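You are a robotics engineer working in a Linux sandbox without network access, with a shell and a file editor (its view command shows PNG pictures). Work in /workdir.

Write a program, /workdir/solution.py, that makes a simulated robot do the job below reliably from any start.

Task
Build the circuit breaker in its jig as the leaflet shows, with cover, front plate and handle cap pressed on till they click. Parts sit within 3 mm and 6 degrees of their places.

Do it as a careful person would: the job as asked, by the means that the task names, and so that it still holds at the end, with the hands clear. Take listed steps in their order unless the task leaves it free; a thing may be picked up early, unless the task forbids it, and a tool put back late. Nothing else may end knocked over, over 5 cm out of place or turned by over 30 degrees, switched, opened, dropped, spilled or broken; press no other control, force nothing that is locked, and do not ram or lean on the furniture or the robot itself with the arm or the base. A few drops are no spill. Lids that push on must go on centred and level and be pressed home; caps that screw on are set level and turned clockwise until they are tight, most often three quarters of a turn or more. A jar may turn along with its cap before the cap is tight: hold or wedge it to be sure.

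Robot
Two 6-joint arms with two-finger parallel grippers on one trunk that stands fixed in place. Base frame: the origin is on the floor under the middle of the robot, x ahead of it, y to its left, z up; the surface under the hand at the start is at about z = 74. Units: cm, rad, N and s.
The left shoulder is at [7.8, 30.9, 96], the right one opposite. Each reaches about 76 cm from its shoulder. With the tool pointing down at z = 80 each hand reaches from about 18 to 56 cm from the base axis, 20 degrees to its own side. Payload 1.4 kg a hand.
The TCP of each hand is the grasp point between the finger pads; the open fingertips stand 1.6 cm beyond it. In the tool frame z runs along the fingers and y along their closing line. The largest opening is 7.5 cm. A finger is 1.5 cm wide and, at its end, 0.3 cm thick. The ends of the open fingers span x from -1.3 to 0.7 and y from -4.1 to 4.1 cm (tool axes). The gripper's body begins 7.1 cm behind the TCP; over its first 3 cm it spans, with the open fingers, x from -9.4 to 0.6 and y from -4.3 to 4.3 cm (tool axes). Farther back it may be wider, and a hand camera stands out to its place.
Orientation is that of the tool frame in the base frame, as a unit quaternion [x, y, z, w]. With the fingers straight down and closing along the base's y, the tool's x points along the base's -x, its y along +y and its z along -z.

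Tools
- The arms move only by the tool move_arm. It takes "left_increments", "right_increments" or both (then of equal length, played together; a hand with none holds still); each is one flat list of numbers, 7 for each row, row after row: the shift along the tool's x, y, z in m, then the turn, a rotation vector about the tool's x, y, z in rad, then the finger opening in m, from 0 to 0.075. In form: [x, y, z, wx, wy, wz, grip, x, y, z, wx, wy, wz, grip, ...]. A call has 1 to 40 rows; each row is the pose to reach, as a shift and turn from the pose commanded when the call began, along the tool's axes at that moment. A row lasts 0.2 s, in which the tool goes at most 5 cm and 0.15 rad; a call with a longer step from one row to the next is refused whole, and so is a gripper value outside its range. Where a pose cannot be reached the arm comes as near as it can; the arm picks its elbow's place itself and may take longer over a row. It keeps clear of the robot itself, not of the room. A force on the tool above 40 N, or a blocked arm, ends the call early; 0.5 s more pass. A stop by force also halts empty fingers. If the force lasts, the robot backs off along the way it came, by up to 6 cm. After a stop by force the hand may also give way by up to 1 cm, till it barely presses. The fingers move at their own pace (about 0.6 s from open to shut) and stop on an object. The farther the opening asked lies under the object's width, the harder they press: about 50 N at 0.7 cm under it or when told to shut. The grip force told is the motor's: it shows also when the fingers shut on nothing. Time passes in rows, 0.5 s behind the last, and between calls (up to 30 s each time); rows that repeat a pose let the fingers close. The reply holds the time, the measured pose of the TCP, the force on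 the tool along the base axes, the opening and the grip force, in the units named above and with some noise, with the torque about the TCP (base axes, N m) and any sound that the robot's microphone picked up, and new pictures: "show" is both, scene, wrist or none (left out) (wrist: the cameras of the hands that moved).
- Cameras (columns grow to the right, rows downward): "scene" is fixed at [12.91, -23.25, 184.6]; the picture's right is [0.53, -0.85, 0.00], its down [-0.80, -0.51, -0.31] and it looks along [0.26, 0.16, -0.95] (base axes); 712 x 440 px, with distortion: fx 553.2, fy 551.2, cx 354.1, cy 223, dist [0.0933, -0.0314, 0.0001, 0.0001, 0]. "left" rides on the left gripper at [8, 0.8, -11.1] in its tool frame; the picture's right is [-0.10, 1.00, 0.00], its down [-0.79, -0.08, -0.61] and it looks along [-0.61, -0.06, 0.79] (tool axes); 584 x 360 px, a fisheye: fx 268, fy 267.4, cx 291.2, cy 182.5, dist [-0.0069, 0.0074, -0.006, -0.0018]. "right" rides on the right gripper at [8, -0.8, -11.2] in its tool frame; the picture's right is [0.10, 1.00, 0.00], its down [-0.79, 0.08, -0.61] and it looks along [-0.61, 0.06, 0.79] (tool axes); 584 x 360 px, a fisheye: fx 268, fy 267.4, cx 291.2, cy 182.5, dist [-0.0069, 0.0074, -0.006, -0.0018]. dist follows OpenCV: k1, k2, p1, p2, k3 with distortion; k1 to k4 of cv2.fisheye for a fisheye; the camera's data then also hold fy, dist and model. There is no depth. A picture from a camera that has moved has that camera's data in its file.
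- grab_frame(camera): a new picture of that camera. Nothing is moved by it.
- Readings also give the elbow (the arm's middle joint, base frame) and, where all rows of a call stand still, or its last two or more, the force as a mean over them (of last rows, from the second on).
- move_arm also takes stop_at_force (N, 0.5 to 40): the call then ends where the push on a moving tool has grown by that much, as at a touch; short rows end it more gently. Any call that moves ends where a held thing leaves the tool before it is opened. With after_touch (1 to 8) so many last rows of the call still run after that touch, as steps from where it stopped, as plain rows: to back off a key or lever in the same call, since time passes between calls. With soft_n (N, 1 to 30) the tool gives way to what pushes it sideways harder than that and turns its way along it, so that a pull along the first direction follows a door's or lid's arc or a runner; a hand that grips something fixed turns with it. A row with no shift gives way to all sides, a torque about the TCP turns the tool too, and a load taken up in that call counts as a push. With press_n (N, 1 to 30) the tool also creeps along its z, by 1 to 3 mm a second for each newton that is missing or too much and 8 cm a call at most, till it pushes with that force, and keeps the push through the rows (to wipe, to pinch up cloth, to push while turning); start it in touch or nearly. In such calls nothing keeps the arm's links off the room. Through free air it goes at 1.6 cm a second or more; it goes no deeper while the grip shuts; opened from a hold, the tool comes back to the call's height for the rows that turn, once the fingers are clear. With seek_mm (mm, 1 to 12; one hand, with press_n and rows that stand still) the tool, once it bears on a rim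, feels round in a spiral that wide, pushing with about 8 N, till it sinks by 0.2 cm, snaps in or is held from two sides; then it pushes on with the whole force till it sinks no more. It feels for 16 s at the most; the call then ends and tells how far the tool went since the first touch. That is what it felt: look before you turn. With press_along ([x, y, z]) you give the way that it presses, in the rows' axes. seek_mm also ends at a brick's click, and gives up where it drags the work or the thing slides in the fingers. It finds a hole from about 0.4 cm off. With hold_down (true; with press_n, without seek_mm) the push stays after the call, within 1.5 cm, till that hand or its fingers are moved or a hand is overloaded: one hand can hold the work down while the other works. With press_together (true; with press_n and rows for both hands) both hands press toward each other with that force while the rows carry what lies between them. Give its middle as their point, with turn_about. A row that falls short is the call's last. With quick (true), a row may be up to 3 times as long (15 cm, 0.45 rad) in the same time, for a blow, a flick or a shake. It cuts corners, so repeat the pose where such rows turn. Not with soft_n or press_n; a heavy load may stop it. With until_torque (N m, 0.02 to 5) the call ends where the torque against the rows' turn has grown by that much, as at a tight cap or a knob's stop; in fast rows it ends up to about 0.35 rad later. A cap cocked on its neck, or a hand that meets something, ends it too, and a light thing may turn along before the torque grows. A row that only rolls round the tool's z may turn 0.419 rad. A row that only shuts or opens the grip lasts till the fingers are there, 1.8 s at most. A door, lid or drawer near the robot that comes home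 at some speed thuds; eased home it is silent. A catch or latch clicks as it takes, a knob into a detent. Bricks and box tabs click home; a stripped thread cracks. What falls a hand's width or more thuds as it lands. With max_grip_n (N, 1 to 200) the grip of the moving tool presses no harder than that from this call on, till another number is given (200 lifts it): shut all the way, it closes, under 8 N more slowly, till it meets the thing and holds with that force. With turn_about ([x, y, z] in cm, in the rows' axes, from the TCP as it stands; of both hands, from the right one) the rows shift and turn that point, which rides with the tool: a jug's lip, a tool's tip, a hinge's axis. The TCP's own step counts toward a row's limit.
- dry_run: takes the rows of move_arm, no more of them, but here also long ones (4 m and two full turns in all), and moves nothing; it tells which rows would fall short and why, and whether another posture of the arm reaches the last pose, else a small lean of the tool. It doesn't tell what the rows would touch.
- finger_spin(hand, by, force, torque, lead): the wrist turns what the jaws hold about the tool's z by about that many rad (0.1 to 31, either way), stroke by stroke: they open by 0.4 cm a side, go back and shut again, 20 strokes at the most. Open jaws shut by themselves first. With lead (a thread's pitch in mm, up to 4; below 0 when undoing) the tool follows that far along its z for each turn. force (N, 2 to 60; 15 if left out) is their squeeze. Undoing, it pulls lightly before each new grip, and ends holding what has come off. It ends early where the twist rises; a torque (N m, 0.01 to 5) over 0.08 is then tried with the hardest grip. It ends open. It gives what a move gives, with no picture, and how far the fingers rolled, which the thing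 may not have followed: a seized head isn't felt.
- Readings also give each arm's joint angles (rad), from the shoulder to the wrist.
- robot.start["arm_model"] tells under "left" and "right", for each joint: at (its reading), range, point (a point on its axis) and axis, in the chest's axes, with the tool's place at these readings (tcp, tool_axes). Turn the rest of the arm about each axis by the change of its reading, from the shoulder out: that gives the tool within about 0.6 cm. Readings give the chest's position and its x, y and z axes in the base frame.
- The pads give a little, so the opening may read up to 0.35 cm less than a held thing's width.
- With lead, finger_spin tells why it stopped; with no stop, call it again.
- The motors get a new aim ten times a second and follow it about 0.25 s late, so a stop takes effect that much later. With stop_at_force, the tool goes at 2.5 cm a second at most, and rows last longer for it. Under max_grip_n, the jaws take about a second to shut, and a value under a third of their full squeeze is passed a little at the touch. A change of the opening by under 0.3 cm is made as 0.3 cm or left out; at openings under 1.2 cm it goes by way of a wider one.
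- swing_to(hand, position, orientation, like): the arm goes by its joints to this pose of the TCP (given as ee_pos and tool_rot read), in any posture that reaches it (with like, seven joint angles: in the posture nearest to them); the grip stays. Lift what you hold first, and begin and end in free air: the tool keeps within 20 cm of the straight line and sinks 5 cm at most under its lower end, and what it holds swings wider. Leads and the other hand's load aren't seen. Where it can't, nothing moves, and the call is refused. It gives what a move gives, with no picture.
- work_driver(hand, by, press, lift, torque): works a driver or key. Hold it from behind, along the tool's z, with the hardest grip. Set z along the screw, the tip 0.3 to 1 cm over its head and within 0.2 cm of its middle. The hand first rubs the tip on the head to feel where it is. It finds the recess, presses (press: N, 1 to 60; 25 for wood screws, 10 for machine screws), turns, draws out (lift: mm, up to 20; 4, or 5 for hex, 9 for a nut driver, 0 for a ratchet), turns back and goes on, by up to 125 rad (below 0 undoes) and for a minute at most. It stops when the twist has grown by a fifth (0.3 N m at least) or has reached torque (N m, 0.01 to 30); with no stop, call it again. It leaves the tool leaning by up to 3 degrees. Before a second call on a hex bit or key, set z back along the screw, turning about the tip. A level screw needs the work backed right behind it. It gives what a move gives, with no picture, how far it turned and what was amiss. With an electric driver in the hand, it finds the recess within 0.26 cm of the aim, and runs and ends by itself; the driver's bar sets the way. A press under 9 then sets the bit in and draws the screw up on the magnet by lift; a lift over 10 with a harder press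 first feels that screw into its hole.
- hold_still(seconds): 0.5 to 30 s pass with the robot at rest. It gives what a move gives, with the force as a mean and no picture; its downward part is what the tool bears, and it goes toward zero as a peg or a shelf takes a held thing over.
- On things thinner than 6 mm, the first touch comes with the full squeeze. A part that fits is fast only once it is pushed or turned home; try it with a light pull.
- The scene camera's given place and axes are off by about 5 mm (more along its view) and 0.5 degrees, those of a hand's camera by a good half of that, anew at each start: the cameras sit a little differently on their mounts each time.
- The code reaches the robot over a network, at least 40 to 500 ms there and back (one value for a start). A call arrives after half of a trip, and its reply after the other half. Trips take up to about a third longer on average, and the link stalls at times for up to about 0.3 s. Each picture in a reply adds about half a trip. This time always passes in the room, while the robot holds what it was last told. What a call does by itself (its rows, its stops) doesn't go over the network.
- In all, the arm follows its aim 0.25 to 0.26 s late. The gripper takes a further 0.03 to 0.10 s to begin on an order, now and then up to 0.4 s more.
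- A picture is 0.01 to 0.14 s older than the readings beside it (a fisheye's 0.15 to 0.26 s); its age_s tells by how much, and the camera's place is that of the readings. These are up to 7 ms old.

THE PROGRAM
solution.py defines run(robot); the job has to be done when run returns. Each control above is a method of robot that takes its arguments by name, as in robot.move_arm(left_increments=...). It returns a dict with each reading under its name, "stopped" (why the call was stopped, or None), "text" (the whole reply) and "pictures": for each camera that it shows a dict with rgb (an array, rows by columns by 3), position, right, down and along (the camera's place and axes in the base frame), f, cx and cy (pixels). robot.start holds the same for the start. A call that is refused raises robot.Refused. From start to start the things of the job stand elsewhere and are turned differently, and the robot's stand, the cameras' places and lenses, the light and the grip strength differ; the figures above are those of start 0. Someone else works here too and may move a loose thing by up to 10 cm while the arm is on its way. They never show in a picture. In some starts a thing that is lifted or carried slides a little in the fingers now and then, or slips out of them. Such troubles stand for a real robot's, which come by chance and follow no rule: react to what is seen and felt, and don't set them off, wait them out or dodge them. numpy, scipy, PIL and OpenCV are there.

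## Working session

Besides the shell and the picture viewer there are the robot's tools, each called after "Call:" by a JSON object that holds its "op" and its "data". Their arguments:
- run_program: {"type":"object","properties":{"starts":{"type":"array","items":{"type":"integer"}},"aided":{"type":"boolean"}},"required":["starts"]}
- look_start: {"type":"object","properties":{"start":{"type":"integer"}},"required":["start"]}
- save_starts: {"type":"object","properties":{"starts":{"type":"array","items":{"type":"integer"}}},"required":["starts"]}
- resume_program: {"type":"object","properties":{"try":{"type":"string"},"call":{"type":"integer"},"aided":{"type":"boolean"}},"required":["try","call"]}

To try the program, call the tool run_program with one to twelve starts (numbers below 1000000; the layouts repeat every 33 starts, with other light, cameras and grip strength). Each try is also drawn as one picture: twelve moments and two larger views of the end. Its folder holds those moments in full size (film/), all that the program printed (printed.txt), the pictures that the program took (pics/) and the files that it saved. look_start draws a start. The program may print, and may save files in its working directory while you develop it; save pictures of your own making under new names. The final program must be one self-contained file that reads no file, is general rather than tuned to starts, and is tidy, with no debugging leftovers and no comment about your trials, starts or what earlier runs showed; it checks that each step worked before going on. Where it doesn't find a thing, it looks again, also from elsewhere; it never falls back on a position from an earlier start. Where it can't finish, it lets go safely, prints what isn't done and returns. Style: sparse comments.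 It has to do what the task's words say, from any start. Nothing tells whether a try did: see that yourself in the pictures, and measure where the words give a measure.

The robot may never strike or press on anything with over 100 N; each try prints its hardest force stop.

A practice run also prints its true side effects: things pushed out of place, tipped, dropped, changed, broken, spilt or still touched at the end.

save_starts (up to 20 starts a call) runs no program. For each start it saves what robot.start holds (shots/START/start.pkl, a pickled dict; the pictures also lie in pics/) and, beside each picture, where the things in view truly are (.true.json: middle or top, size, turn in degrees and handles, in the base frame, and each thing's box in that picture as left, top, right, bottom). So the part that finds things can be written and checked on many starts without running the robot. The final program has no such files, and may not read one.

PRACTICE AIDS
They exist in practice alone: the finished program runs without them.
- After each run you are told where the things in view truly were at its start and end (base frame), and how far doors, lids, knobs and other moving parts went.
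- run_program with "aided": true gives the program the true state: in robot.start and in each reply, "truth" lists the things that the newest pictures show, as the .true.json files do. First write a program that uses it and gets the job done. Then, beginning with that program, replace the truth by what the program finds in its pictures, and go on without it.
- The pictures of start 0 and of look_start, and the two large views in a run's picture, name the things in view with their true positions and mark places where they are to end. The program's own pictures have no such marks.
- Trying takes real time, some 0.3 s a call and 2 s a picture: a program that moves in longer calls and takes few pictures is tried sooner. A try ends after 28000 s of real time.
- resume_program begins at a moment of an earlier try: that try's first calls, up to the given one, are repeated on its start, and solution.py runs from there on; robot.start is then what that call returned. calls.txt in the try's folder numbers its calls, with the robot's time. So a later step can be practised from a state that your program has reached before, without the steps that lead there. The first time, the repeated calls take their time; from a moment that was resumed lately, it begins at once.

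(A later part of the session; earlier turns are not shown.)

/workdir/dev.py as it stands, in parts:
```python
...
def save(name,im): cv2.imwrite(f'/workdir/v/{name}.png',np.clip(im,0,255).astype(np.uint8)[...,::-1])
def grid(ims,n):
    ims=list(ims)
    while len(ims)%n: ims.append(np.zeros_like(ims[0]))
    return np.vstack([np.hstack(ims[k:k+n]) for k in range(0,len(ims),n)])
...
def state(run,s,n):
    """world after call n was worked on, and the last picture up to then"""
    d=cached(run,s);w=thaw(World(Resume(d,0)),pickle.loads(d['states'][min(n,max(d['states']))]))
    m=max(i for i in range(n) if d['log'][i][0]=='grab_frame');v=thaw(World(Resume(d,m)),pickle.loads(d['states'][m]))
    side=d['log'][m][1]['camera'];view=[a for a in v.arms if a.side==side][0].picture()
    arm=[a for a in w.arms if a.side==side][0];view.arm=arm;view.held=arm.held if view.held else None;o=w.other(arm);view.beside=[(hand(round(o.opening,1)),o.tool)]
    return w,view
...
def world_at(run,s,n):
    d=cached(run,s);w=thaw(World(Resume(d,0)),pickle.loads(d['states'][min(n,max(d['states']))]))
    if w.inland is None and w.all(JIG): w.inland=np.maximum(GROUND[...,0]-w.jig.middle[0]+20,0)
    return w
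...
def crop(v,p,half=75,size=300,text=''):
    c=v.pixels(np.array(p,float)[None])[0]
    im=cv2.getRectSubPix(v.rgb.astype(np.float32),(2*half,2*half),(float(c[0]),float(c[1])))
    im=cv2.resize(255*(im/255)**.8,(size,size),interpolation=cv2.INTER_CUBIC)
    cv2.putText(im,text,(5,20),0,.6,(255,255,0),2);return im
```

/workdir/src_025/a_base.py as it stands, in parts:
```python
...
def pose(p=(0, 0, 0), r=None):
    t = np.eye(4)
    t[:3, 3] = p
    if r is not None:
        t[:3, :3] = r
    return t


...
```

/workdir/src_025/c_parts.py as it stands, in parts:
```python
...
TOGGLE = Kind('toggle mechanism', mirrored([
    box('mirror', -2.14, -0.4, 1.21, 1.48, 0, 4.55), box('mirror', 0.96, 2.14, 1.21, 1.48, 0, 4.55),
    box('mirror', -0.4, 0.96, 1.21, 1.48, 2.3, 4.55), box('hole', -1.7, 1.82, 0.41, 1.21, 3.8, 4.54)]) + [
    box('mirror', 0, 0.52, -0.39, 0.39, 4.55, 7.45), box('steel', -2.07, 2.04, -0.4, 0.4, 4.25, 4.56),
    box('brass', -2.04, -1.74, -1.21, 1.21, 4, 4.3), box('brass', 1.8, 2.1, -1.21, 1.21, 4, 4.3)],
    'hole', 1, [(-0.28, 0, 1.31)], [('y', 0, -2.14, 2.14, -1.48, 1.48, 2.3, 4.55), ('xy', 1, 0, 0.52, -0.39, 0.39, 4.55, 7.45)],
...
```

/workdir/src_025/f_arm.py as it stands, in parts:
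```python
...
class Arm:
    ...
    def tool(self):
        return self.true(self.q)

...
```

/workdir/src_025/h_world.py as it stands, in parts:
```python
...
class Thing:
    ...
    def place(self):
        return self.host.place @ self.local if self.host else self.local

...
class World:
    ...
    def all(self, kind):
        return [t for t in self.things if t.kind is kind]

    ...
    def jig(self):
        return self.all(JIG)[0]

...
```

```bash
cd /workdir && sed -n 73,140p dev.py; ls runs/025_start103/ runs/025_start103/film; ls runs/025_start103/pics | grep png | tail -8
```

```text
class Resume(Replay):
    def __init__(s,d,n): Replay.__init__(s,d);s.n=n
def at(run,s,n):
    """world as of the last mark at or before call n, with a replaying robot"""
    d=runlog(run,s);m=max(k for k in d['marks'] if k<=n);r=Resume(d,m);w=thaw(World(r),d['marks'][m][1]);return w,r,d['marks'][m][0]

@functools.lru_cache(3)
def cached(run,s): return runlog(run,s)
def state(run,s,n):
    """world after call n was worked on, and the last picture up to then"""
    d=cached(run,s);w=thaw(World(Resume(d,0)),pickle.loads(d['states'][min(n,max(d['states']))]))
    m=max(i for i in range(n) if d['log'][i][0]=='grab_frame');v=thaw(World(Resume(d,m)),pickle.loads(d['states'][m]))
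    side=d['log'][m][1]['camera'];view=[a for a in v.arms if a.side==side][0].picture()
    arm=[a for a in w.arms if a.side==side][0];view.arm=arm;view.held=arm.held if view.held else None;o=w.other(arm);view.beside=[(hand(round(o.opening,1)),o.tool)]
    return w,view
def drawn(w,view,things,c=None,width=200,size=460,text=''):
    sh=w.scene(view,things);mine=[(t.kind.shape,view.tool@shifted(t.local,-t.bias) if isinstance(t,Held) else t.place) for t in things]
    return overlay(view,mine+sh,range(len(things)),c,width,size,text=text)
def commands(run,s):
    """per move: (n, side, joint commands of the rows, q before, q after, force)"""
    d=cached(run,s);st=d['start'];out=[];C={h:Chain(st,h) for h in('left','right')}
    rd=lambda r,h:pose(r[h+'_ee_pos'],Rotation.from_quat(r[h+'_tool_rot']).as_matrix())
    T={h:rd(st,h) for h in C};Q={h:C[h].inverse(T[h]) for h in C}
    for n,(name,kw,r) in enumerate(d['log']):
        if name!='move_arm': continue
        h='left' if 'left_increments' in kw else 'right';R=np.reshape(kw[h+'_increments'],(-1,7))
        P=np.array([T[h]]+[T[h]@pose(x[:3]*100,rot(x[3:6])) for x in R]);q=C[h].inverse(rd(r,h))
        out.append((n+1,h,C[h].inverse(P),Q[h],q,np.array(r[h+'_wrist_force'])));Q[h]=q
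        T[h]=rd(r,h) if r['stopped'] or 'out of reach' in r['text'] else P[-1]
    return out
import re
def pecks(run,s):
    """(n, kind, seat, off(6), z commanded, force, last of its round)"""
    out=[];L=open('/workdir/runs/%03d_start%d/say.txt'%(run,s)).read().split('\n');K={k.name:k for k in ORDER}
    for i,l in enumerate(L):
        m=re.match(r'\d+ ([a-z ]+) \[([^\]]*)\] \w+ \[',l)
        if m and m[1] in K: kind=K[m[1]];p=np.array(m[2].split(),float);seat=min(kind.seats,key=lambda t:norm(t[:3,3]-p))
        if ' peck ' in l:
            v=[np.array(x.split(),float) for x in re.findall(r'\[([^\]]*)\]',l)]
            out.append((int(l.split()[0]),kind,seat,np.r_[v[1],np.radians(v[2])],float(re.search(r'\] (-?[\d.]+) \[',l)[1]),v[3],' peck ' not in L[i+1]))
    return out
def world_at(run,s,n):
    d=cached(run,s);w=thaw(World(Resume(d,0)),pickle.loads(d['states'][min(n,max(d['states']))]))
    if w.inland is None and w.all(JIG): w.inland=np.maximum(GROUND[...,0]-w.jig.middle[0]+20,0)
    return w
def sidepic(run,s,n,width=150,size=460):
    w,v=state(run,s,n);a=w.other(v.arm)
    if a.held: sh=[(BARRIER.shape,a.tool@a.held.place)]
    else: sh=[(BARRIER.shape,w.things[-1].place)];w.things.pop()
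    return overlay(v,sh+w.scene(v),[0],None,width,size,text='%d:%d'%(s,n))
def raw(run,s,a,b):
    d=cached(run,s)
    for n,h,Q,q0,q,f in commands(run,s):
        if a<=n<=b:
            r=d['log'][n-1][2];C=Chain(d['start'],h);t=r['text']
            print(n,h[0],len(Q)-1,'q',q,'room %.2f'%C.room(Q).min(),'miss',(C.forward(q)-C.forward(Q[-1]))[:3,3],'F',f,r[h+'_opening'],r['stopped'] or '',t[t.find('out of reach')-30:][:150] if 'out of reach' in t else '',r.get('heard') or '')
def pmap(f,xs):
    from concurrent.futures import ProcessPoolExecutor
    with ProcessPoolExecutor(2,mp_context=multiprocessing.get_context('spawn'),max_tasks_per_child=1) as p: return list(p.map(f,xs))
def crop(v,p,half=75,size=300,text=''):
    c=v.pixels(np.array(p,float)[None])[0]
    im=cv2.getRectSubPix(v.rgb.astype(np.float32),(2*half,2*half),(float(c[0]),float(c[1])))
    im=cv2.resize(255*(im/255)**.8,(size,size),interpolation=cv2.INTER_CUBIC)
    cv2.putText(im,text,(5,20),0,.6,(255,255,0),2);return im
runs/025_start103/:
calls.txt
film
film.png
log.stream
pics
printed.txt
say.txt
solution.py

runs/025_start103/film:
00_0s.png
01_55s.png
02_137s.png
03_233s.png
04_377s.png
05_526s.png
06_810s.png
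07_1061s.png
08_1312s.png
09_1620s.png
10_1896s.png
11_2227s.png
836_left.png
842_left.png
845_right.png
852_right.png
856_left.png
875_right.png
877_left.png
885_left.png
```

```bash
cd /workdir && ./py <<'E'
import dev;dev.LOUD=False
from dev import *
ims=[]
for n in (602,609,639,643,815,822):
    w,v=state(25,103,n)
    p={602:w.jig.place@pose((10,1.7,8)),609:w.jig.place@pose((10,1.7,8)),639:pose((35.4,36.5,77)),643:pose((35.4,36.5,77)),815:w.jig.place@pose((-10,-1.7,7)),822:w.jig.place@pose((-10,-1.7,4))}[n][:3,3]
    ims.append(crop(v,p,70,400,str(n)))
save('a',grid(ims,3))
E
```

```text
(no output)
```

View /workdir/v/a.png

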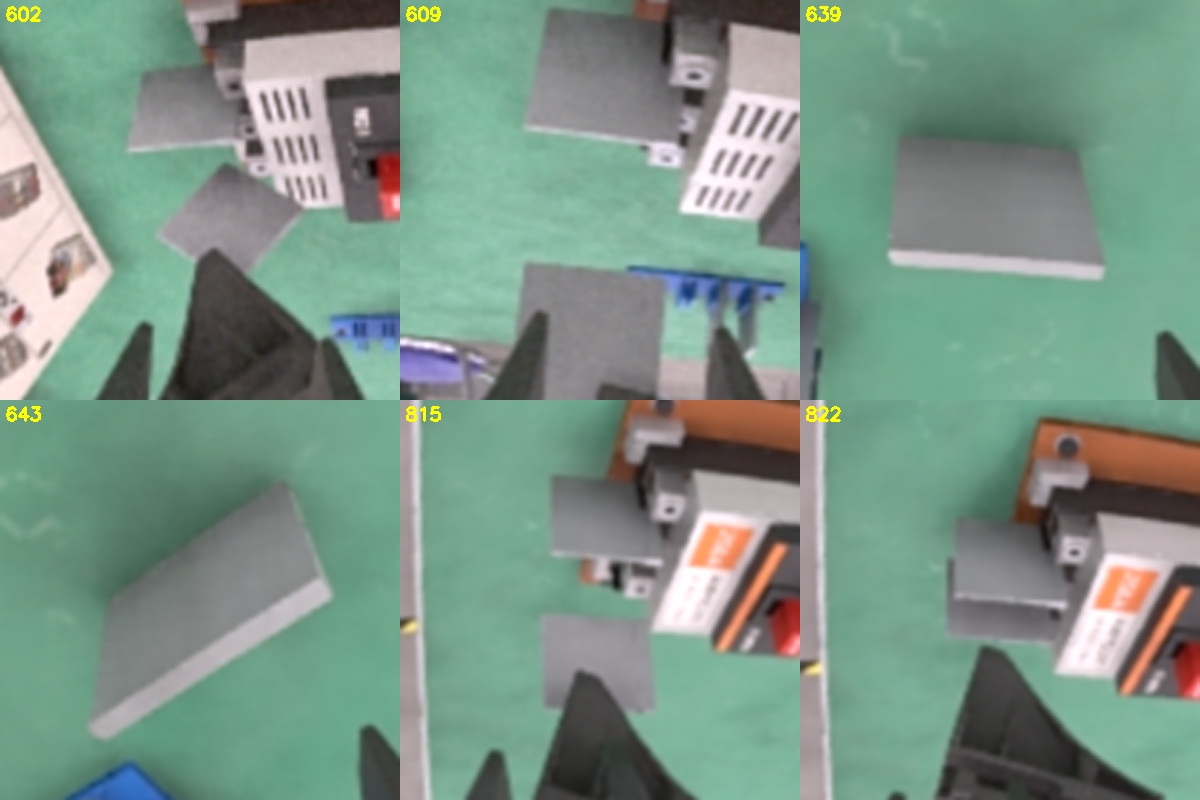

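```bash
cd /workdir && grep -n "^TOGGLE" -B8 -A8 src/c_parts.py | cut -c1-200; ./py <<'E'
import dev;dev.LOUD=False
from dev import *
ims=[]
for n in (410,420,422,424,426,443,449,451,453):
    w,v=state(25,110,n)
    th=w.all(TOGGLE)
    if n in (410,): ims.append(crop(v,v.tool[:3,3],100,400,str(n)));continue
    ims.append(crop(v,(40.5,-29.3,76),75,400,str(n)))
save('a',grid(ims,3))
for r in TOGGLE.rests: print(r[2])
w=world_at(25,110,426);print(w.all(TOGGLE)[0].place)
E
```

```text
95-    'brown', 3, [(-5.46, y, 1.31) for y in (0, POLE, -POLE)],
96-    [('yz', 0, -0.53, 2.45, -1.51, 1.51, 0, 4.25), ('x', 0.5, -0.53, 2.45, -1.51, 1.51, 0, 4.25),
97-     ('y', 0.3, -2.45, -0.97, -1, 1, 0, 3.2)], [(2.31, 0.12, 0.11), (0.55, 0.12, 0.12)], drop=1.3)
98-CROSSBAR = Kind('contact crossbar', spread([
99-    box('cream', -2.65, -0.67, -1.08, 1.08, 0, 2.5), patch('copper', -2.36, -0.67, -0.34, 0.34, 2.5),
100-    box('copper', -0.67, 2.64, -0.4, 0.4, 0.45, 1.17)], POLES) + [box('cream', -2.27, -1.05, -4.88, 4.88, 0.1, 1.32)],
101-    'cream', 1, [(1.66, 0, 2.28)], [('xyz', 0, -2.65, -0.67, y - 1.08, y + 1.08, 0, 2.5) for _, y, _ in POLES],
102-    [(3, 0.38, 0.2), (1.24, 0.1, 0.1)], drop=0.4)
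103:TOGGLE = Kind('toggle mechanism', mirrored([
104-    box('mirror', -2.14, -0.4, 1.21, 1.48, 0, 4.55), box('mirror', 0.96, 2.14, 1.21, 1.48, 0, 4.55),
105-    box('mirror', -0.4, 0.96, 1.21, 1.48, 2.3, 4.55), box('hole', -1.7, 1.82, 0.41, 1.21, 3.8, 4.54)]) + [
106-    box('mirror', 0, 0.52, -0.39, 0.39, 4.55, 7.45), box('steel', -2.07, 2.04, -0.4, 0.4, 4.25, 4.56),
107-    box('brass', -2.04, -1.74, -1.21, 1.21, 4, 4.3), box('brass', 1.8, 2.1, -1.21, 1.21, 4, 4.3)],
108-    'hole', 1, [(-0.28, 0, 1.31)], [('y', 0, -2.14, 2.14, -1.48, 1.48, 2.3, 4.55), ('xy', 1, 0, 0.52, -0.39, 0.39, 4.55, 7.45)],
109-    [(4.25, 0.55, 0.5), (3.47, 1, 0.13), (2.3, 0.1, 0.11)], drop=0.4, twins=(EZ, (0, 180)))
110-COVER = Kind('cover', cover_solids(), 'orange', 1, [(0, 0, 2.77)], [('xy', 0, -1.78, 1.78, -1.68, 1.68, 3.63, 5.13)],
111-             [(2.1, 0.12, 0.15), (0.9, 0.1, 0.1)], clicks=True)
[0. 0. 1. 0.]
[1.   0.   0.   2.14]
[ 0.8   0.   -0.59  4.42]
[0.   1.   0.   1.48]
[-0.    0.   -1.    7.45]
[ 0.   -1.    0.    1.48]
[-0.87  0.   -0.49  4.09]
[-1.    0.    0.    2.14]
[[ -0.86  -0.    -0.5   42.24]
 [  0.5   -0.    -0.86 -25.47]
 [  0.    -1.     0.    75.48]
 [  0.     0.     0.     1.  ]]
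```

View /workdir/v/a.png

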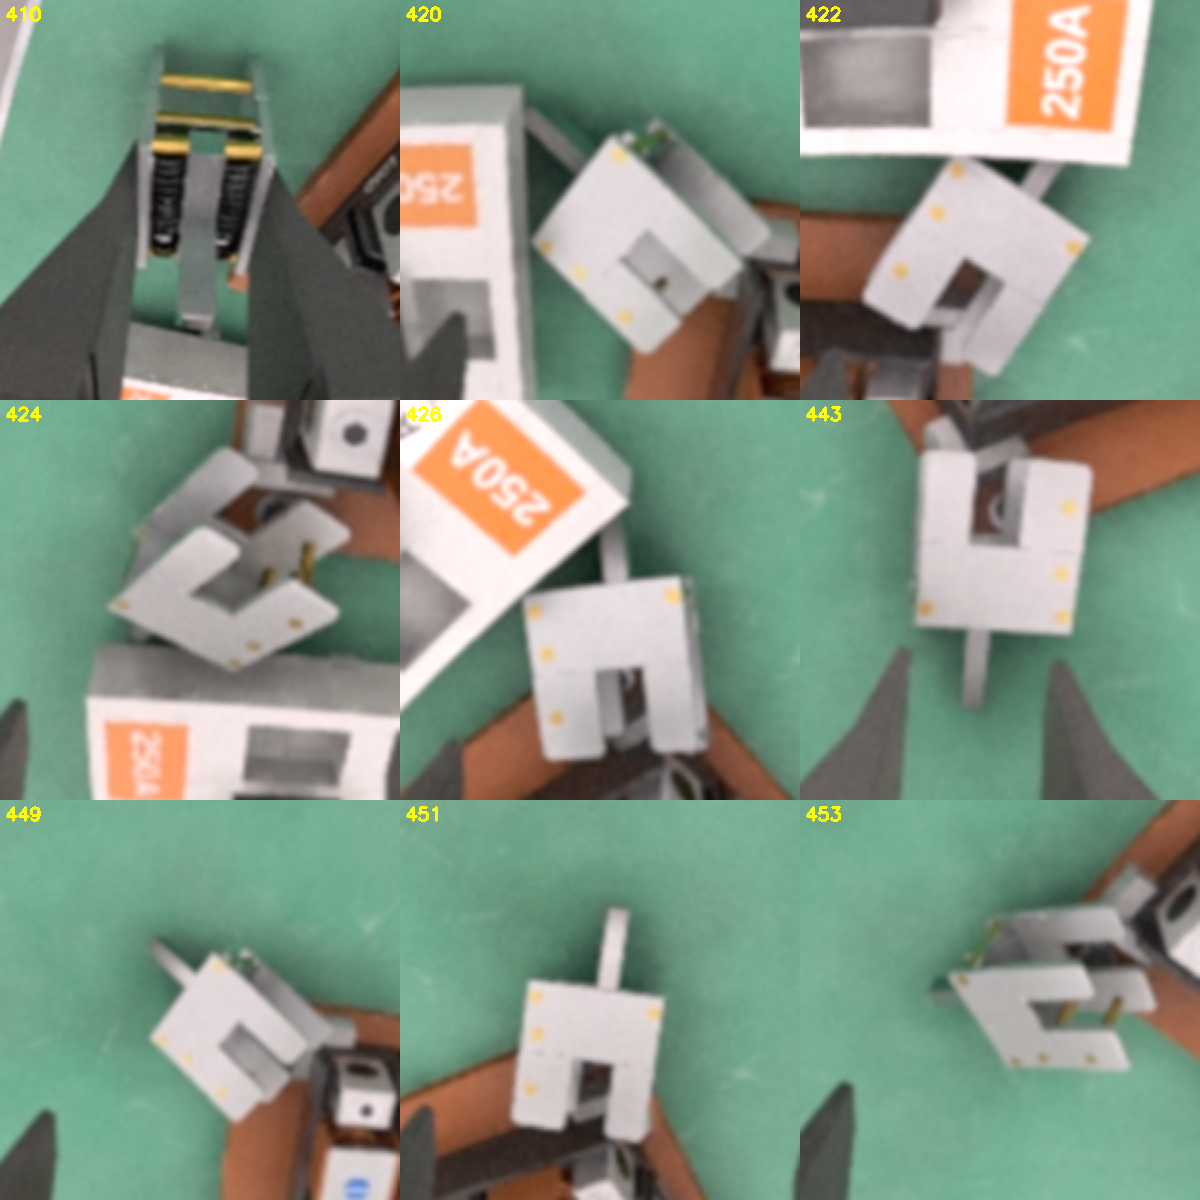

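```bash
cd /workdir && sed -n 1,240p src/i_find.py
```

```text
# ---------------------------------------------------------------- finding things

SURVEY = {'right': [(30, -48), (54, -46), (58, -20), (31, -18)], 'left': [(31, 10), (58, 10), (54, 36), (30, 36)]}


def grounded(view, shape, t, rest=np.eye(4)):
    """The place on the table, on the same line of sight."""
    eye, middle = view.place[:3, 3], apply(t, shape.centre)
    level = turn(EZ, heading(t @ inv(rest))) @ rest
    height = TABLE + apply(rest, shape.centre)[2]
    return shifted(level, eye + (middle - eye) * (height - eye[2]) / (middle[2] - eye[2]) - apply(level, shape.centre))


def find_mount(arm, views):
    """Corrects the camera's place on the hand from the outline of the fingers."""
    shifts = []
    for view in views:
        view.place = arm.told_mount
        fit = Fit(view, [(hand(round(view.opening, 1), 'black'), np.eye(4))], np.r_[[0.3] * 3, [0.006] * 3],
                  (10, 8, 6, 4, 3, 2), pose(view.place[:3, 3]))
        shifts.append(untwist(fit.place))
    arm.mount = inv(twist(np.median(shifts, 0))) @ arm.told_mount


def sight_jig(world, view, near, reach):
    view.arm.locate(view)
    hidden = world.scene(view, world.things)
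    near = grounded(view, JIG.shape, search(view, JIG.shape, [near], reach, hidden)[0][1])
    near = search(view, JIG.shape, [shifted(near, EZ * z) @ turn(EZ, a) for a in (-8, 0, 8) for z in (-2, 0, 2)], 2, hidden)[0][1]
    fit = Fit(view, [(JIG.shape, near)] + hidden, (2, 2, 2, 0.08, 0.08, 0.08), (8, 6, 4, 3, 2, 2))
    if fit.score > 0.6 and fit.seen > 300:
        if not world.all(JIG):
            world.things.append(Thing(JIG, grounded(view, JIG.shape, fit.place)))
        world.sightings.append(Sighting(view, world.jig, fit))
        world.solve(6)
        return True


def find_jig(world, views):
    found = []
    for view in views:
        view.arm.locate(view)
        for x, y in itertools.product((38, 54), (-28, -12, 4)):
            score, t = search(view, JIG.shape, [pose((x, y, TABLE))], 10, world.scene(view))[0]
            found.append((score, view, grounded(view, JIG.shape, t)))
    return any(sight_jig(world, view, t, 3) for _, view, t in sorted(found, key=lambda f: -f[0])[:4])


def survey(world):
    """Pictures of the whole table, and of the jig from several sides to learn the errors of the arms."""
    views = []
    for arm in world.arms[::-1]:
        mine = [v for x, y in SURVEY[arm.side] for v in world.look(arm, (x, y, TABLE), 31)]
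        find_mount(arm, mine)
        if not world.all(JIG) and not find_jig(world, mine):
            mine += [v for y in (-30, -10, 10) for v in world.look(arm, (46, y, TABLE), 36, 30)]
            if not find_jig(world, mine):
                raise Trouble('the jig is not to be seen')
        jig = world.jig
        for far, roll, lean in ((28, 0, 0), (24, 80, 0), (22, 0, 20), (24, -80, 0)):
            for view in world.look(arm, jig.middle, far, roll, lean):
                sight_jig(world, view, jig.place, 7)
                mine.append(view)
        views += mine
    return views


CELL = 0.25
GROUND = np.stack(np.meshgrid(np.arange(16, 90, CELL), np.arange(-76, 60, CELL), [TABLE], indexing='ij'), -1)[:, :, 0]


def clutter(world, views, height):
    """For each spot of the table, the share of the views in which something unknown shows there in place of the mat."""
    mat, other, points = np.zeros(GROUND.shape[:2]), np.zeros(GROUND.shape[:2]), GROUND + (0, 0, height)
    for view in views:
        view.arm.locate(view)
        eye, (h, w) = view.place[:3, 3], view.rgb.shape[:2]
        coarse = np.stack(np.meshgrid(np.arange(0, w, 3), np.arange(0, h, 3)), -1)
        known = (cast(world.scene(view), eye, view.rays(coarse))[3] >= 0).reshape(coarse.shape[:2])
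        known = cv2.dilate(known.astype(np.uint8), np.ones((3, 3), np.uint8))
        uv, far = view.pixels(points).reshape(*mat.shape, 2), np.linalg.norm(points - eye, axis=2)
        weight = (view.inside(uv) & (far < 52) & (view.sample(uv / 3, known) == 0)) * (30 / far) ** 4
        r, g, b = np.moveaxis(view.sample(uv) + 6, -1, 0)
        green = (g > 1.28 * r) & (g > 1.08 * b) & (g < 1.6 * b) & (g > 45)
        mat, other = mat + weight * green, other + weight * ~green
    return (other / (mat + other + 0.02)).astype(np.float32), (mat / (mat + other + 0.02)).astype(np.float32)


def find_leaflet(world, views):
    other, mat = clutter(world, views, 0.3)
    u, v = np.meshgrid(np.arange(-52, 53) * CELL, np.arange(-100, 101) * CELL, indexing='ij')
    found = []
    for angle in np.radians(np.arange(-24, 25, 1.0)):
        x, y = u * np.cos(angle) + v * np.sin(angle), np.abs(v * np.cos(angle) - u * np.sin(angle))
        mask = (np.abs(x) < 2) * (y < 21) * np.sign(x) + (x > 0) * (x < 2) * (np.abs(y - 21.3) < 2) * np.sign(21.3 - y) * 3
        match = cv2.matchTemplate(other - mat, mask.astype(np.float32), cv2.TM_CCORR) / np.abs(mask).sum()
        i, j = np.unravel_index(match.argmax(), match.shape)
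        found.append((match[i, j], pose(GROUND[i + 52, j + 100], rot(EZ * angle))))
    score, place = max(found, key=lambda f: f[0])
    if score > 0.45:
        world.things.append(Thing(LEAFLET, place))


def inland(mat):
    """How far each spot lies within the outline of the mat."""
    table = np.zeros(mat.shape, np.uint8)
    plain = cv2.erode((mat > 0.7).astype(np.uint8), np.ones((5, 5), np.uint8))
    pieces = cv2.findContours(plain, cv2.RETR_EXTERNAL, cv2.CHAIN_APPROX_SIMPLE)[0]
    if pieces:
        least = max(map(cv2.contourArea, pieces)) / 10
        cv2.fillConvexPoly(table, cv2.convexHull(np.vstack([p for p in pieces if cv2.contourArea(p) >= least])), 1)
    return cv2.distanceTransform(table, cv2.DIST_L2, 3) * CELL


def blobs(world, views, margin=0.7):
    """Spots on the mat where something stands that is not known yet."""
    other, mat = clutter(world, views, 0.5)
    within = inland(mat)
    other = np.maximum(other * (within > 1), 0.8 * clutter(world, views, 4)[0] * (within > 4))
    other *= np.min([np.linalg.norm((GROUND - arm.chain.base)[..., :2], axis=2) for arm in world.arms], 0) < 78
    for leaflet in world.all(LEAFLET):
        x, y, _ = np.moveaxis(apply(inv(leaflet.place), GROUND), -1, 0)
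        other *= (x < -margin) | (np.abs(y) > 22.3 + margin)
    smooth, wide, spots = cv2.GaussianBlur(other, (0, 0), 3), cv2.GaussianBlur(other, (0, 0), 8), []
    smooth += wide
    while len(spots) < 60 and smooth.max() > 0.45:
        i, j = np.unravel_index(smooth.argmax(), smooth.shape)
        spots.append(GROUND[i, j])
        cv2.circle(smooth, (int(j), int(i)), int(12 + 30 * max(wide[i, j] - 0.6, 0)), 0, -1)
    return spots


def clearest(world, views, point, radius, skip=()):
    probes = point + np.array([(0, 0, 0), (1, 0, 0), (-1, 0, 0), (0, 1, 0), (0, -1, 0)]) * radius * 0.7
    ranks = []
    for view in views:
        eye = view.place[:3, 3]
        far = np.linalg.norm(probes - eye, axis=1)
        clear = view.inside(view.pixels(probes)) & (far < 56)
        if clear.any():
            clear &= cast(world.scene(view, skip), eye, (probes - eye) / far[:, None])[0] > far - 0.5
        ranks.append(clear.mean() ** 2 * 20 / far[0] * (clear.mean() > 0.5))
    return [views[i] for i in np.argsort(ranks)[::-1] if ranks[i] > 0]


def shows(view, paint, point, radius):
    steps = np.linspace(-radius, radius, 41) * view.focal[0] / norm(point - view.place[:3, 3])
    seen = hues(view.sample(view.pixels(point) + np.stack(np.meshgrid(steps, steps), -1)))
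    return (np.minimum(misfit(seen, paint, 0), misfit(seen, paint, 1)) < 0.8).mean() * 4 * radius ** 2 > 0.5


def judge(world, thing, views, reach=0.7, skip=()):
    """How well the views agree with a thing, by colours and by edges, and each view's fit."""
    shape, scores, fits = thing.kind.shape, [], []
    for view in views:
        hidden = world.scene(view, [thing, *skip])
        likeness, guess = search(view, shape, [thing.place], reach, hidden)[0]
        fit = Fit(view, [(shape, thing.place)] + hidden, (0.6, 0.6, 0.15, 0.008, 0.008, 0.15), (4, 3, 2, 2), guess=guess)
        scores.append(likeness + fit.score)
        fits.append(fit)
    return np.mean(scores), fits


def recognise(world, views, kind, spot, reach, rests, skip=()):
    """The best reading of what stands at a spot as a thing of this kind: (score, thing, sightings)."""
    shape, best, tried = kind.shape, (0, None, []), []
    views = clearest(world, views, spot + EZ * 1.5, shape.radius, skip)[:3]
    if not any(shows(view, kind.marker, spot + EZ * 1.5, shape.radius + reach / 2) for view in views):
        return best
    for view, rest in itertools.product(views[:2], rests):
        poses = [turn(EZ, a) @ rest for a in range(0, 360, 15)]
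        poses = [shifted(t, spot - apply(t, shape.centre) * (1, 1, 0)) for t in poses]
        found = search(view, shape, poses, reach, world.scene(view, skip))
        for likeness, t in found[:6]:
            t = grounded(view, shape, t, rest)
            if likeness > max(found[0][0] - 0.2, best[0] - 1.25, 0.1) and not any(alike(kind, t, u, 1.2, 0.4) for u in tried):
                tried.append(t)
                thing = Thing(kind, t)
                thing.local = grounded(view, shape, judge(world, thing, [view], 0.3, skip)[1][0].place, rest)
                score, fits = judge(world, thing, views, 1.0, skip)
                if score > best[0]:
                    best = score, thing, [Sighting(v, thing, f) for v, f in zip(views, fits) if f.score > 0.5]
        if not tried and rest is rests[-1]:
            break
    return best


def alike(kind, a, b, length, angle):
    steps = untwist(inv(a) @ b @ np.array(kind.turns))
    return ((np.linalg.norm(steps[:, :3], axis=1) < length) & (np.linalg.norm(steps[:, 3:], axis=1) < angle)).any()


def observe(world, view, things, farthest=36):
    """Adds what the view tells about these things to the calibration."""
    view.arm.locate(view)
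    for thing in things:
        if norm(thing.middle - view.place[:3, 3]) < farthest and view.inside(view.pixels(thing.middle))[0]:
            fit = world.fit(view, thing)
            if fit.score > 0.6 and fit.seen > 12:
                world.sightings.append(Sighting(view, thing, fit))


def footprint(thing):
    return cv2.convexHull(apply(thing.place, thing.kind.shape.points)[:, :2].astype(np.float32))


def overlap(a, b):
    return cv2.intersectConvexConvex(footprint(a), footprint(b))[0] > 0.25 * min(cv2.contourArea(footprint(t)) for t in (a, b))


def missing(world):
    held = [arm.held.kind for arm in world.arms if arm.held]
    return [k for k in [RACK] + ORDER if len(world.all(k)) + held.count(k) < k.count]


def detect(world, views, fallen=False):
    """Finds the things that are still missing in these views."""
    for least in (1.2, 1.0, 0.85):
        kinds = [k for k in missing(world) if k is not BARRIER]
        if not kinds:
            return
        found = []
        for spot, kind in itertools.product(blobs(world, views), kinds):
            rests = kind.rests if fallen or kind is CAP else kind.rests[:1]
            found.append(recognise(world, views, FULL_RACK if kind is RACK else kind, spot, 1.5 + kind.shape.radius * 0.4, rests))
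        for score, thing, sightings in sorted(found, key=lambda f: -f[0]):
            if thing and thing.kind is FULL_RACK:
                thing.kind = RACK
            if score > least and thing.kind in missing(world) and not any(
                    overlap(thing, t) for t in world.things if t.kind is not LEAFLET):
                world.things.append(thing)
                world.sightings += sightings
                if thing.kind is RACK:
                    slots = turn(EZ, 180 * (abs(heading(thing.place)) > 90))
                    world.things += [Thing(BARRIER, slots @ seat, thing, True) for seat in RACK.seats]
        world.solve(3)
```

```bash
cd /workdir && cat src/d_view.py
```

```text
# ---------------------------------------------------------------- pictures

class View:
    """A picture with the place of its camera (columns: right, down, along)."""

    def __init__(self, picture):
        self.focal = np.array([picture['f'], picture['fy']], float)
        self.middle = np.array([picture['cx'], picture['cy']], float)
        self.dist, self.fisheye = np.array(picture['dist'], float), picture['model'] == 'fisheye'
        axes = np.array([picture['right'], picture['down'], picture['along']], float).T
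        self.told = pose(picture['position'], Rotation.from_matrix(axes).as_matrix())
        self.place = self.told
        rgb = picture['rgb'].astype(np.float32)
        r, g, b = rgb[::3, ::3].reshape(-1, 3).T
        mat = (g > 1.2 * r) & (g > 1.05 * b) & (g > 50)
        gain = TONES[0, 0] / np.percentile(np.c_[r, g, b][mat], 60, axis=0) if mat.sum() > 200 else 1
        self.rgb = cv2.GaussianBlur((rgb * gain).astype(np.float32), (0, 0), 0.6)

    def bend(self, r):
        k = self.dist
        if self.fisheye:
            return r * (1 + r ** 2 * (k[0] + r ** 2 * (k[1] + r ** 2 * (k[2] + r ** 2 * k[3]))))
        r = np.tan(np.minimum(r, 0.95))
        return r * (1 + r ** 2 * (k[0] + r ** 2 * (k[1] + r ** 2 * k[4])))

    def lens(self, p):
        side = np.maximum(np.hypot(p[:, 0], p[:, 1]), 1e-9)
        angle = np.minimum(np.arctan2(side, p[:, 2]), 1.45)
        return p[:, :2] * (self.bend(angle) / side)[:, None] * self.focal + self.middle

    def pixels(self, points):
        return self.lens(apply(inv(self.place), np.reshape(points, (-1, 3))))

    def rays(self, uv):
        d = (np.reshape(uv, (-1, 2)) - self.middle) / self.focal
        r = np.maximum(np.hypot(d[:, 0], d[:, 1]), 1e-9)
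        angles = np.linspace(0, 1.45 if self.fisheye else 0.95, 600)
        a = np.interp(r, self.bend(angles), angles)
        return np.c_[d * (np.sin(a) / r)[:, None], np.cos(a)] @ self.place[:3, :3].T

    def inside(self, uv, margin=4):
        h, w = self.rgb.shape[:2]
        ok = (uv > margin).all(-1) & (uv[..., 0] < w - 1 - margin) & (uv[..., 1] < h - 1 - margin)
        return ok & (np.linalg.norm(uv - self.middle, axis=-1) < 282 - margin) if self.fisheye else ok

    def sample(self, uv, image=None):
        uv = uv.astype(np.float32)
        image = self.rgb if image is None else image
        return cv2.remap(image, uv[..., 0], uv[..., 1], cv2.INTER_LINEAR, borderMode=cv2.BORDER_REPLICATE)


class Outline:
    """The edges of the first of the things that a view should show, and the change of colour across them."""

    def __init__(self, view, things):
        shape, t = things[0]
        self.view, eye = view, view.place[:3, 3]
        facing = np.r_[shape.planes[:, :3] @ apply(inv(t), eye) + shape.planes[:, 3] > 0, True]
        i = np.flatnonzero(facing[shape.sides].any(1))
        points = apply(t, shape.marks[i])
        uv = view.pixels(points)
        along = (view.pixels(points + shape.tangents[i] @ t[:3, :3].T * 0.01) - uv) * 100
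        length = np.linalg.norm(along, axis=1)
        far = np.linalg.norm(points - eye, axis=1)
        scale = view.focal[0] / far
        ok = view.inside(uv) & (length > 0.3 * scale)
        i, uv, far, length, along = i[ok], uv[ok], far[ok], length[ok], along[ok]
        across = along[:, ::-1] * (1, -1) / length[:, None]
        ok = cast(things, eye, view.rays(uv))[0] > far - 0.06
        i, uv, far, length, across = i[ok], uv[ok], far[ok], length[ok], across[ok]
        met = [cast(things, eye, view.rays(uv + across * s)) for s in (-1.3, 1.3, -3.5, 3.5)]
        change = tone(*met[1][1:3]) - tone(*met[0][1:3])
        contrast = np.linalg.norm(change, axis=1)
        shiny = np.isin(met[0][1], METALS) | np.isin(met[1][1], METALS) | (met[0][1] == met[1][1])
        shiny &= far < 16  # near the hand, its shadow and its mirror image may turn a contrast round
        ok = (contrast > 30) & ((met[0][3] == 0) | (met[1][3] == 0))
        for depth, paint, _, _ in met:
            ok &= (paint != FINGER) | (depth > far)
        self.index, self.across, self.shiny = i[ok], across[ok], shiny[ok] | shape.plain
        self.marks, self.contrast = shape.marks[self.index], contrast[ok]
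        self.change = change[ok] / contrast[ok, None]
        self.weight = np.minimum(length[ok] / 12, 1)

    def measure(self, t, reach):
        """Offsets of the seen edges in pixels, their weights, and how they vary with a twist of the thing."""
        view, n = self.view, self.across
        if not len(n):
            return np.zeros(0), np.zeros(0), np.zeros((0, 6))
        local = inv(view.place) @ t
        p = apply(local, self.marks)
        uv = view.lens(p)
        s = np.arange(-reach - 1.5, reach + 1.6, 0.5)
        line = uv[:, None] + n[:, None] * s[:, None]
        along = n[:, None, ::-1] * (1.2, -1.2)
        profile = (view.sample(line) + view.sample(line + along) + view.sample(line - along)) / 3
        slope = profile[:, 4:] - profile[:, :-4]
        match, strength = (slope * self.change[:, None]).sum(2), np.linalg.norm(slope, axis=2) + 1e-6
        match = np.maximum(match * np.clip(match / strength, 0, 1) ** 2, 0.7 * strength * self.shiny[:, None])
        mid, s = match[:, 1:-1], s[3:-3]
        peak = (mid >= match[:, :-2]) & (mid > match[:, 2:])
        fit = np.minimum(mid / self.contrast[:, None], 0.55) * np.exp(-0.5 * (s / reach) ** 2) * peak
        j, each = fit.argmax(1), np.arange(len(n))
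        a, b, c = match[each, j], match[each, j + 1], match[each, j + 2]
        offset = s[j] + 0.25 * (a - c) / np.minimum(a - 2 * b + c, -1e-6)
        found = (fit[each, j] > 0.08) & (b > 9)
        weight = found * self.weight * np.clip(b / 35, 0, 1) ** 2
        grad = np.stack([((view.lens(p + local[:3, k] * 0.01) - uv) * n).sum(1) * 100 for k in range(3)], 1)
        return np.where(found, offset, 0), weight, np.c_[grad, np.cross(self.marks, grad)]


class Fit:
    """Where the edges put the first of the things; spread says how far it may be from where it is given, in the axes of frame.

    more: further views of it, each with the other things in it.
    """

    def __init__(self, view, things, spread, reaches, frame=None, guess=None, more=()):
        (shape, prior), scenes = things[0], [(view, things[1:]), *more]
        frame = pose(prior[:3, 3]) if frame is None else frame
        stiff = adjoint(inv(frame) @ prior) / np.array(spread)[:, None]
        stiff, t = stiff.T @ stiff, prior if guess is None else guess
        for n, reach in enumerate(reaches):
            if n % 2 == 0:
                outlines = [Outline(view, [(shape, t)] + others) for view, others in scenes]
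            offset, weight, slope = map(np.concatenate, zip(*[outline.measure(t, reach) for outline in outlines]))
            step, away = np.zeros(6), untwist(inv(prior) @ t)
            for tolerance in (0.6, 0.6, 0.3, 0.3, 0.3, 0.3):
                w = weight / (1 + ((offset - slope @ step) / (reach * tolerance)) ** 2) ** 2 / (reach * 0.3) ** 2
                info = slope.T @ (w[:, None] * slope)
                step = np.linalg.solve(info + stiff, slope.T @ (w * offset) - stiff @ away)
            t = t @ twist(step)
        offset = offset - slope @ step
        self.place, self.info, self.pull = t, info, slope.T @ (w * offset)
        marks, shares = map(np.concatenate, zip(*[(outline.marks, outline.weight) for outline in outlines]))
        self.seen, self.focus = shares.sum(), (w @ marks + 1e-6 * shape.centre) / (w.sum() + 1e-6)
        self.score = ((np.abs(offset) < 1) * (weight > 0)) @ shares / max(self.seen, 8)


def hues(rgb):
    r, g, b = np.moveaxis(np.maximum(rgb, 0) + 12, -1, 0)
    return np.stack([(r - g) / (r + g + b) * 0.7, (2 * b - r - g) / (r + g + b) * 0.4, np.log(r + g + b)], -1)


HUES = hues(TONES)


def misfit(seen, paint, side):
    hue = HUES[paint, side]
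    strength = norm(hue[:2])
    u, v = hue[:2] / max(strength, 1e-6) if strength else (1, 0)
    white = np.array([(u, v, 0), (-v, u, 0), (0, 0, 1)]).T / (0.022 + 0.2 * strength, 0.022 + 0.06 * strength, 0.3)
    return np.log1p(np.minimum((((seen - hue) @ white) ** 2).sum(-1), 30) / 2)


def search(view, shape, poses, reach, hidden=(), cells=22, blind=()):
    """Slides the shape's likeness over the picture. Gives (share explained, pose) for each pose, best first.

    hidden: things that may stand in front of it. blind: things that it can't be told from.
    """
    eye, centre = view.place[:3, 3], apply(poses[0], shape.centre)
    far = norm(centre - eye)
    ahead = (centre - eye) / far
    right = np.cross(ahead, view.place[:3, 1])
    right /= norm(right)
    axes = np.array([right, np.cross(ahead, right), ahead])
    cell = max(shape.radius / cells, far / view.focal[0])
    half, slack = int(shape.radius / cell) + 4, int(reach / cell) + 1
    u, v = np.meshgrid(*[np.arange(-half - slack, half + slack + 1) * cell] * 2)
    rays = np.stack([u, v, np.full_like(u, far)], -1) @ axes
    rays /= np.linalg.norm(rays, axis=2, keepdims=True)
    uv = view.pixels(eye + rays).reshape(*u.shape, 2)
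    seen = hues(view.sample(uv))
    clear = (cast(hidden, eye, rays.reshape(-1, 3))[0] > far) & (cast(blind, eye, rays.reshape(-1, 3))[3] < 0)
    valid = view.inside(uv) & clear.reshape(u.shape)
    as_mat = np.minimum(misfit(seen, 0, 0), misfit(seen, 0, 1))
    other = np.minimum(as_mat, 1.6)
    gains, found, size, padded = {}, [], 2 * half + 1, [fft.next_fast_len(len(u), True)] * 2
    middle = rays[slack:-slack, slack:-slack].reshape(-1, 3)
    for t in poses:
        _, paint, normal, which = cast([(shape, t)], eye, middle)
        code = np.where(which == 0, paint * 2 + (normal[:, 2] < 0.5), -2).reshape(size, size)
        body = (code >= 0).astype(np.uint8)
        code[cv2.dilate(body, np.ones((5, 5), np.uint8)) > body] = -1
        codes = np.unique(code[code > -2])
        for c in set(codes) - set(gains):
            gain = other - misfit(seen, c // 2, c % 2) if c >= 0 else 0.4 - other / 2
            gains[c] = fft.rfft2((gain * valid).astype(np.float32), padded)
        masks = fft.rfft2((code == codes[:, None, None]).astype(np.float32), padded).conj()
        total = fft.irfft2(sum(gains[c] * mask for c, mask in zip(codes, masks)), padded)[:2 * slack + 1, :2 * slack + 1]
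        row, col = np.unravel_index(total.argmax(), total.shape)
        ray = rays[row + half, col + half]
        swing = pose(eye) @ pose(r=rot(np.cross(ahead, ray))) @ pose(-eye)
        found.append((total[row, col] / max(body.sum(), 1), swing @ t))
    return sorted(found, key=lambda f: -f[0])
```

```bash
cd /workdir && for d in runs/01[6-9]_* runs/02[0135]_*; do [ -f $d/say.txt ] || continue; awk -v d=$(basename $d) '/slipped out/{s=$0; sub(/ out of the fingers/,"",s); sub(/TROUBLE the /,"",s); getline a; while(a !~ /MARK/ && (getline b)>0){ if(b ~ /looked/) l=b; a=b}; print d, s, "|", l}' $d/say.txt; done | cut -c1-150; for d in runs/02[0135]_*; do tail -2 $d/printed.txt | head -1 | cut -c1-80 | sed "s|^|$(basename $d) |"; done | grep -v "is built"
```

```text
016_start38 172 splitter pack slipped | 
019_start4 504 phase barrier slipped | 
020_start14 96 splitter pack slipped | 103    looked again; missing []
020_start14 230 trip unit slipped | 236    looked again; missing []
020_start16 79 fixed contact slipped | 85    looked again; missing []
020_start16 136 fixed contact slipped | 142    looked again; missing []
020_start16 298 trip unit slipped | 304    looked again; missing []
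020_start22 306 trip unit slipped | 
020_start32 183 fixed contact slipped | 188    looked again; missing ['fixed contact']
021_start18 143 splitter pack slipped | 150    looked again; missing []
021_start22 86 fixed contact slipped | 93    looked again; missing ['fixed contact']
021_start25 81 fixed contact slipped | 88    looked again; missing []
021_start32 424 fixed contact slipped | 433    looked again; missing ['fixed contact']
023_start29 113 fixed contact slipped | 121    looked again; missing []
023_start35 691 handle cap slipped | 
023_start41 307 cover slipped | 314    looked again; missing []
023_start41 321 cover slipped | 328    looked again; missing []
023_start65 48 fixed contact slipped | 55    looked again; missing ['fixed contact']
023_start65 138 fixed contact slipped | 146    looked again; missing []
023_start65 167 fixed contact slipped | 174    looked again; missing []
025_start102 65 fixed contact slipped | 72    looked; missing ['phase barrier']
025_start103 93 fixed contact slipped | 100    looked; missing []
025_start103 419 cover slipped | 100    looked; missing []
025_start104 230 trip unit slipped | 237    looked; missing []
025_start110 411 toggle mechanism slipped | 
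025_start111 171 splitter pack slipped | 178    looked; missing []
020_start10 38 TROUBLE the fixed contact is not where it was
020_start14 Stopped: the fingers do not get down round the trip unit. Not fitted: trip unit,
020_start16 Stopped: the trip unit is not where it was. Not fitted: trip unit, contact cross
020_start18 Stopped: the fingers do not get down round the handle cap. Not fitted: handle ca
020_start22 Stopped: it cannot be taken hold of where it lies. Not fitted: trip unit, contac
020_start32 Stopped: the fixed contact sits badly in the fingers. Not fitted: fixed contact,
020_start6 Stopped: no splitter pack is to be seen. Not fitted: splitter pack, contact cros
020_start8 167 TROUBLE the fixed contact does not go in
021_start10 Stopped: the phase barrier sits badly in the fingers. Not fitted: phase barrier,
021_start16 Stopped: the phase barrier sits badly in the fingers. Not fitted: phase barrier,
021_start22 Stopped: the fixed contact does not go in. Not fitted: fixed contact, fixed cont
021_start32 Stopped: no fixed contact is to be seen. Not fitted: fixed contact, splitter pac
021_start6 Stopped: the phase barrier is not where it was. Not fitted: phase barrier.
021_start8 Not sure: the phase barrier may not sit right.
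023_start29 Stopped: the fingers do not get down round the trip unit. Not fitted: trip unit,
023_start58 Stopped: the handle cap does not go in. Not fitted: handle cap, phase barrier, p
023_start65 Stopped: the fixed contact does not go in. Not fitted: fixed contact, fixed cont
025_start110 Stopped: no toggle mechanism is to be seen. Not fitted: toggle mechanism, cover,
```

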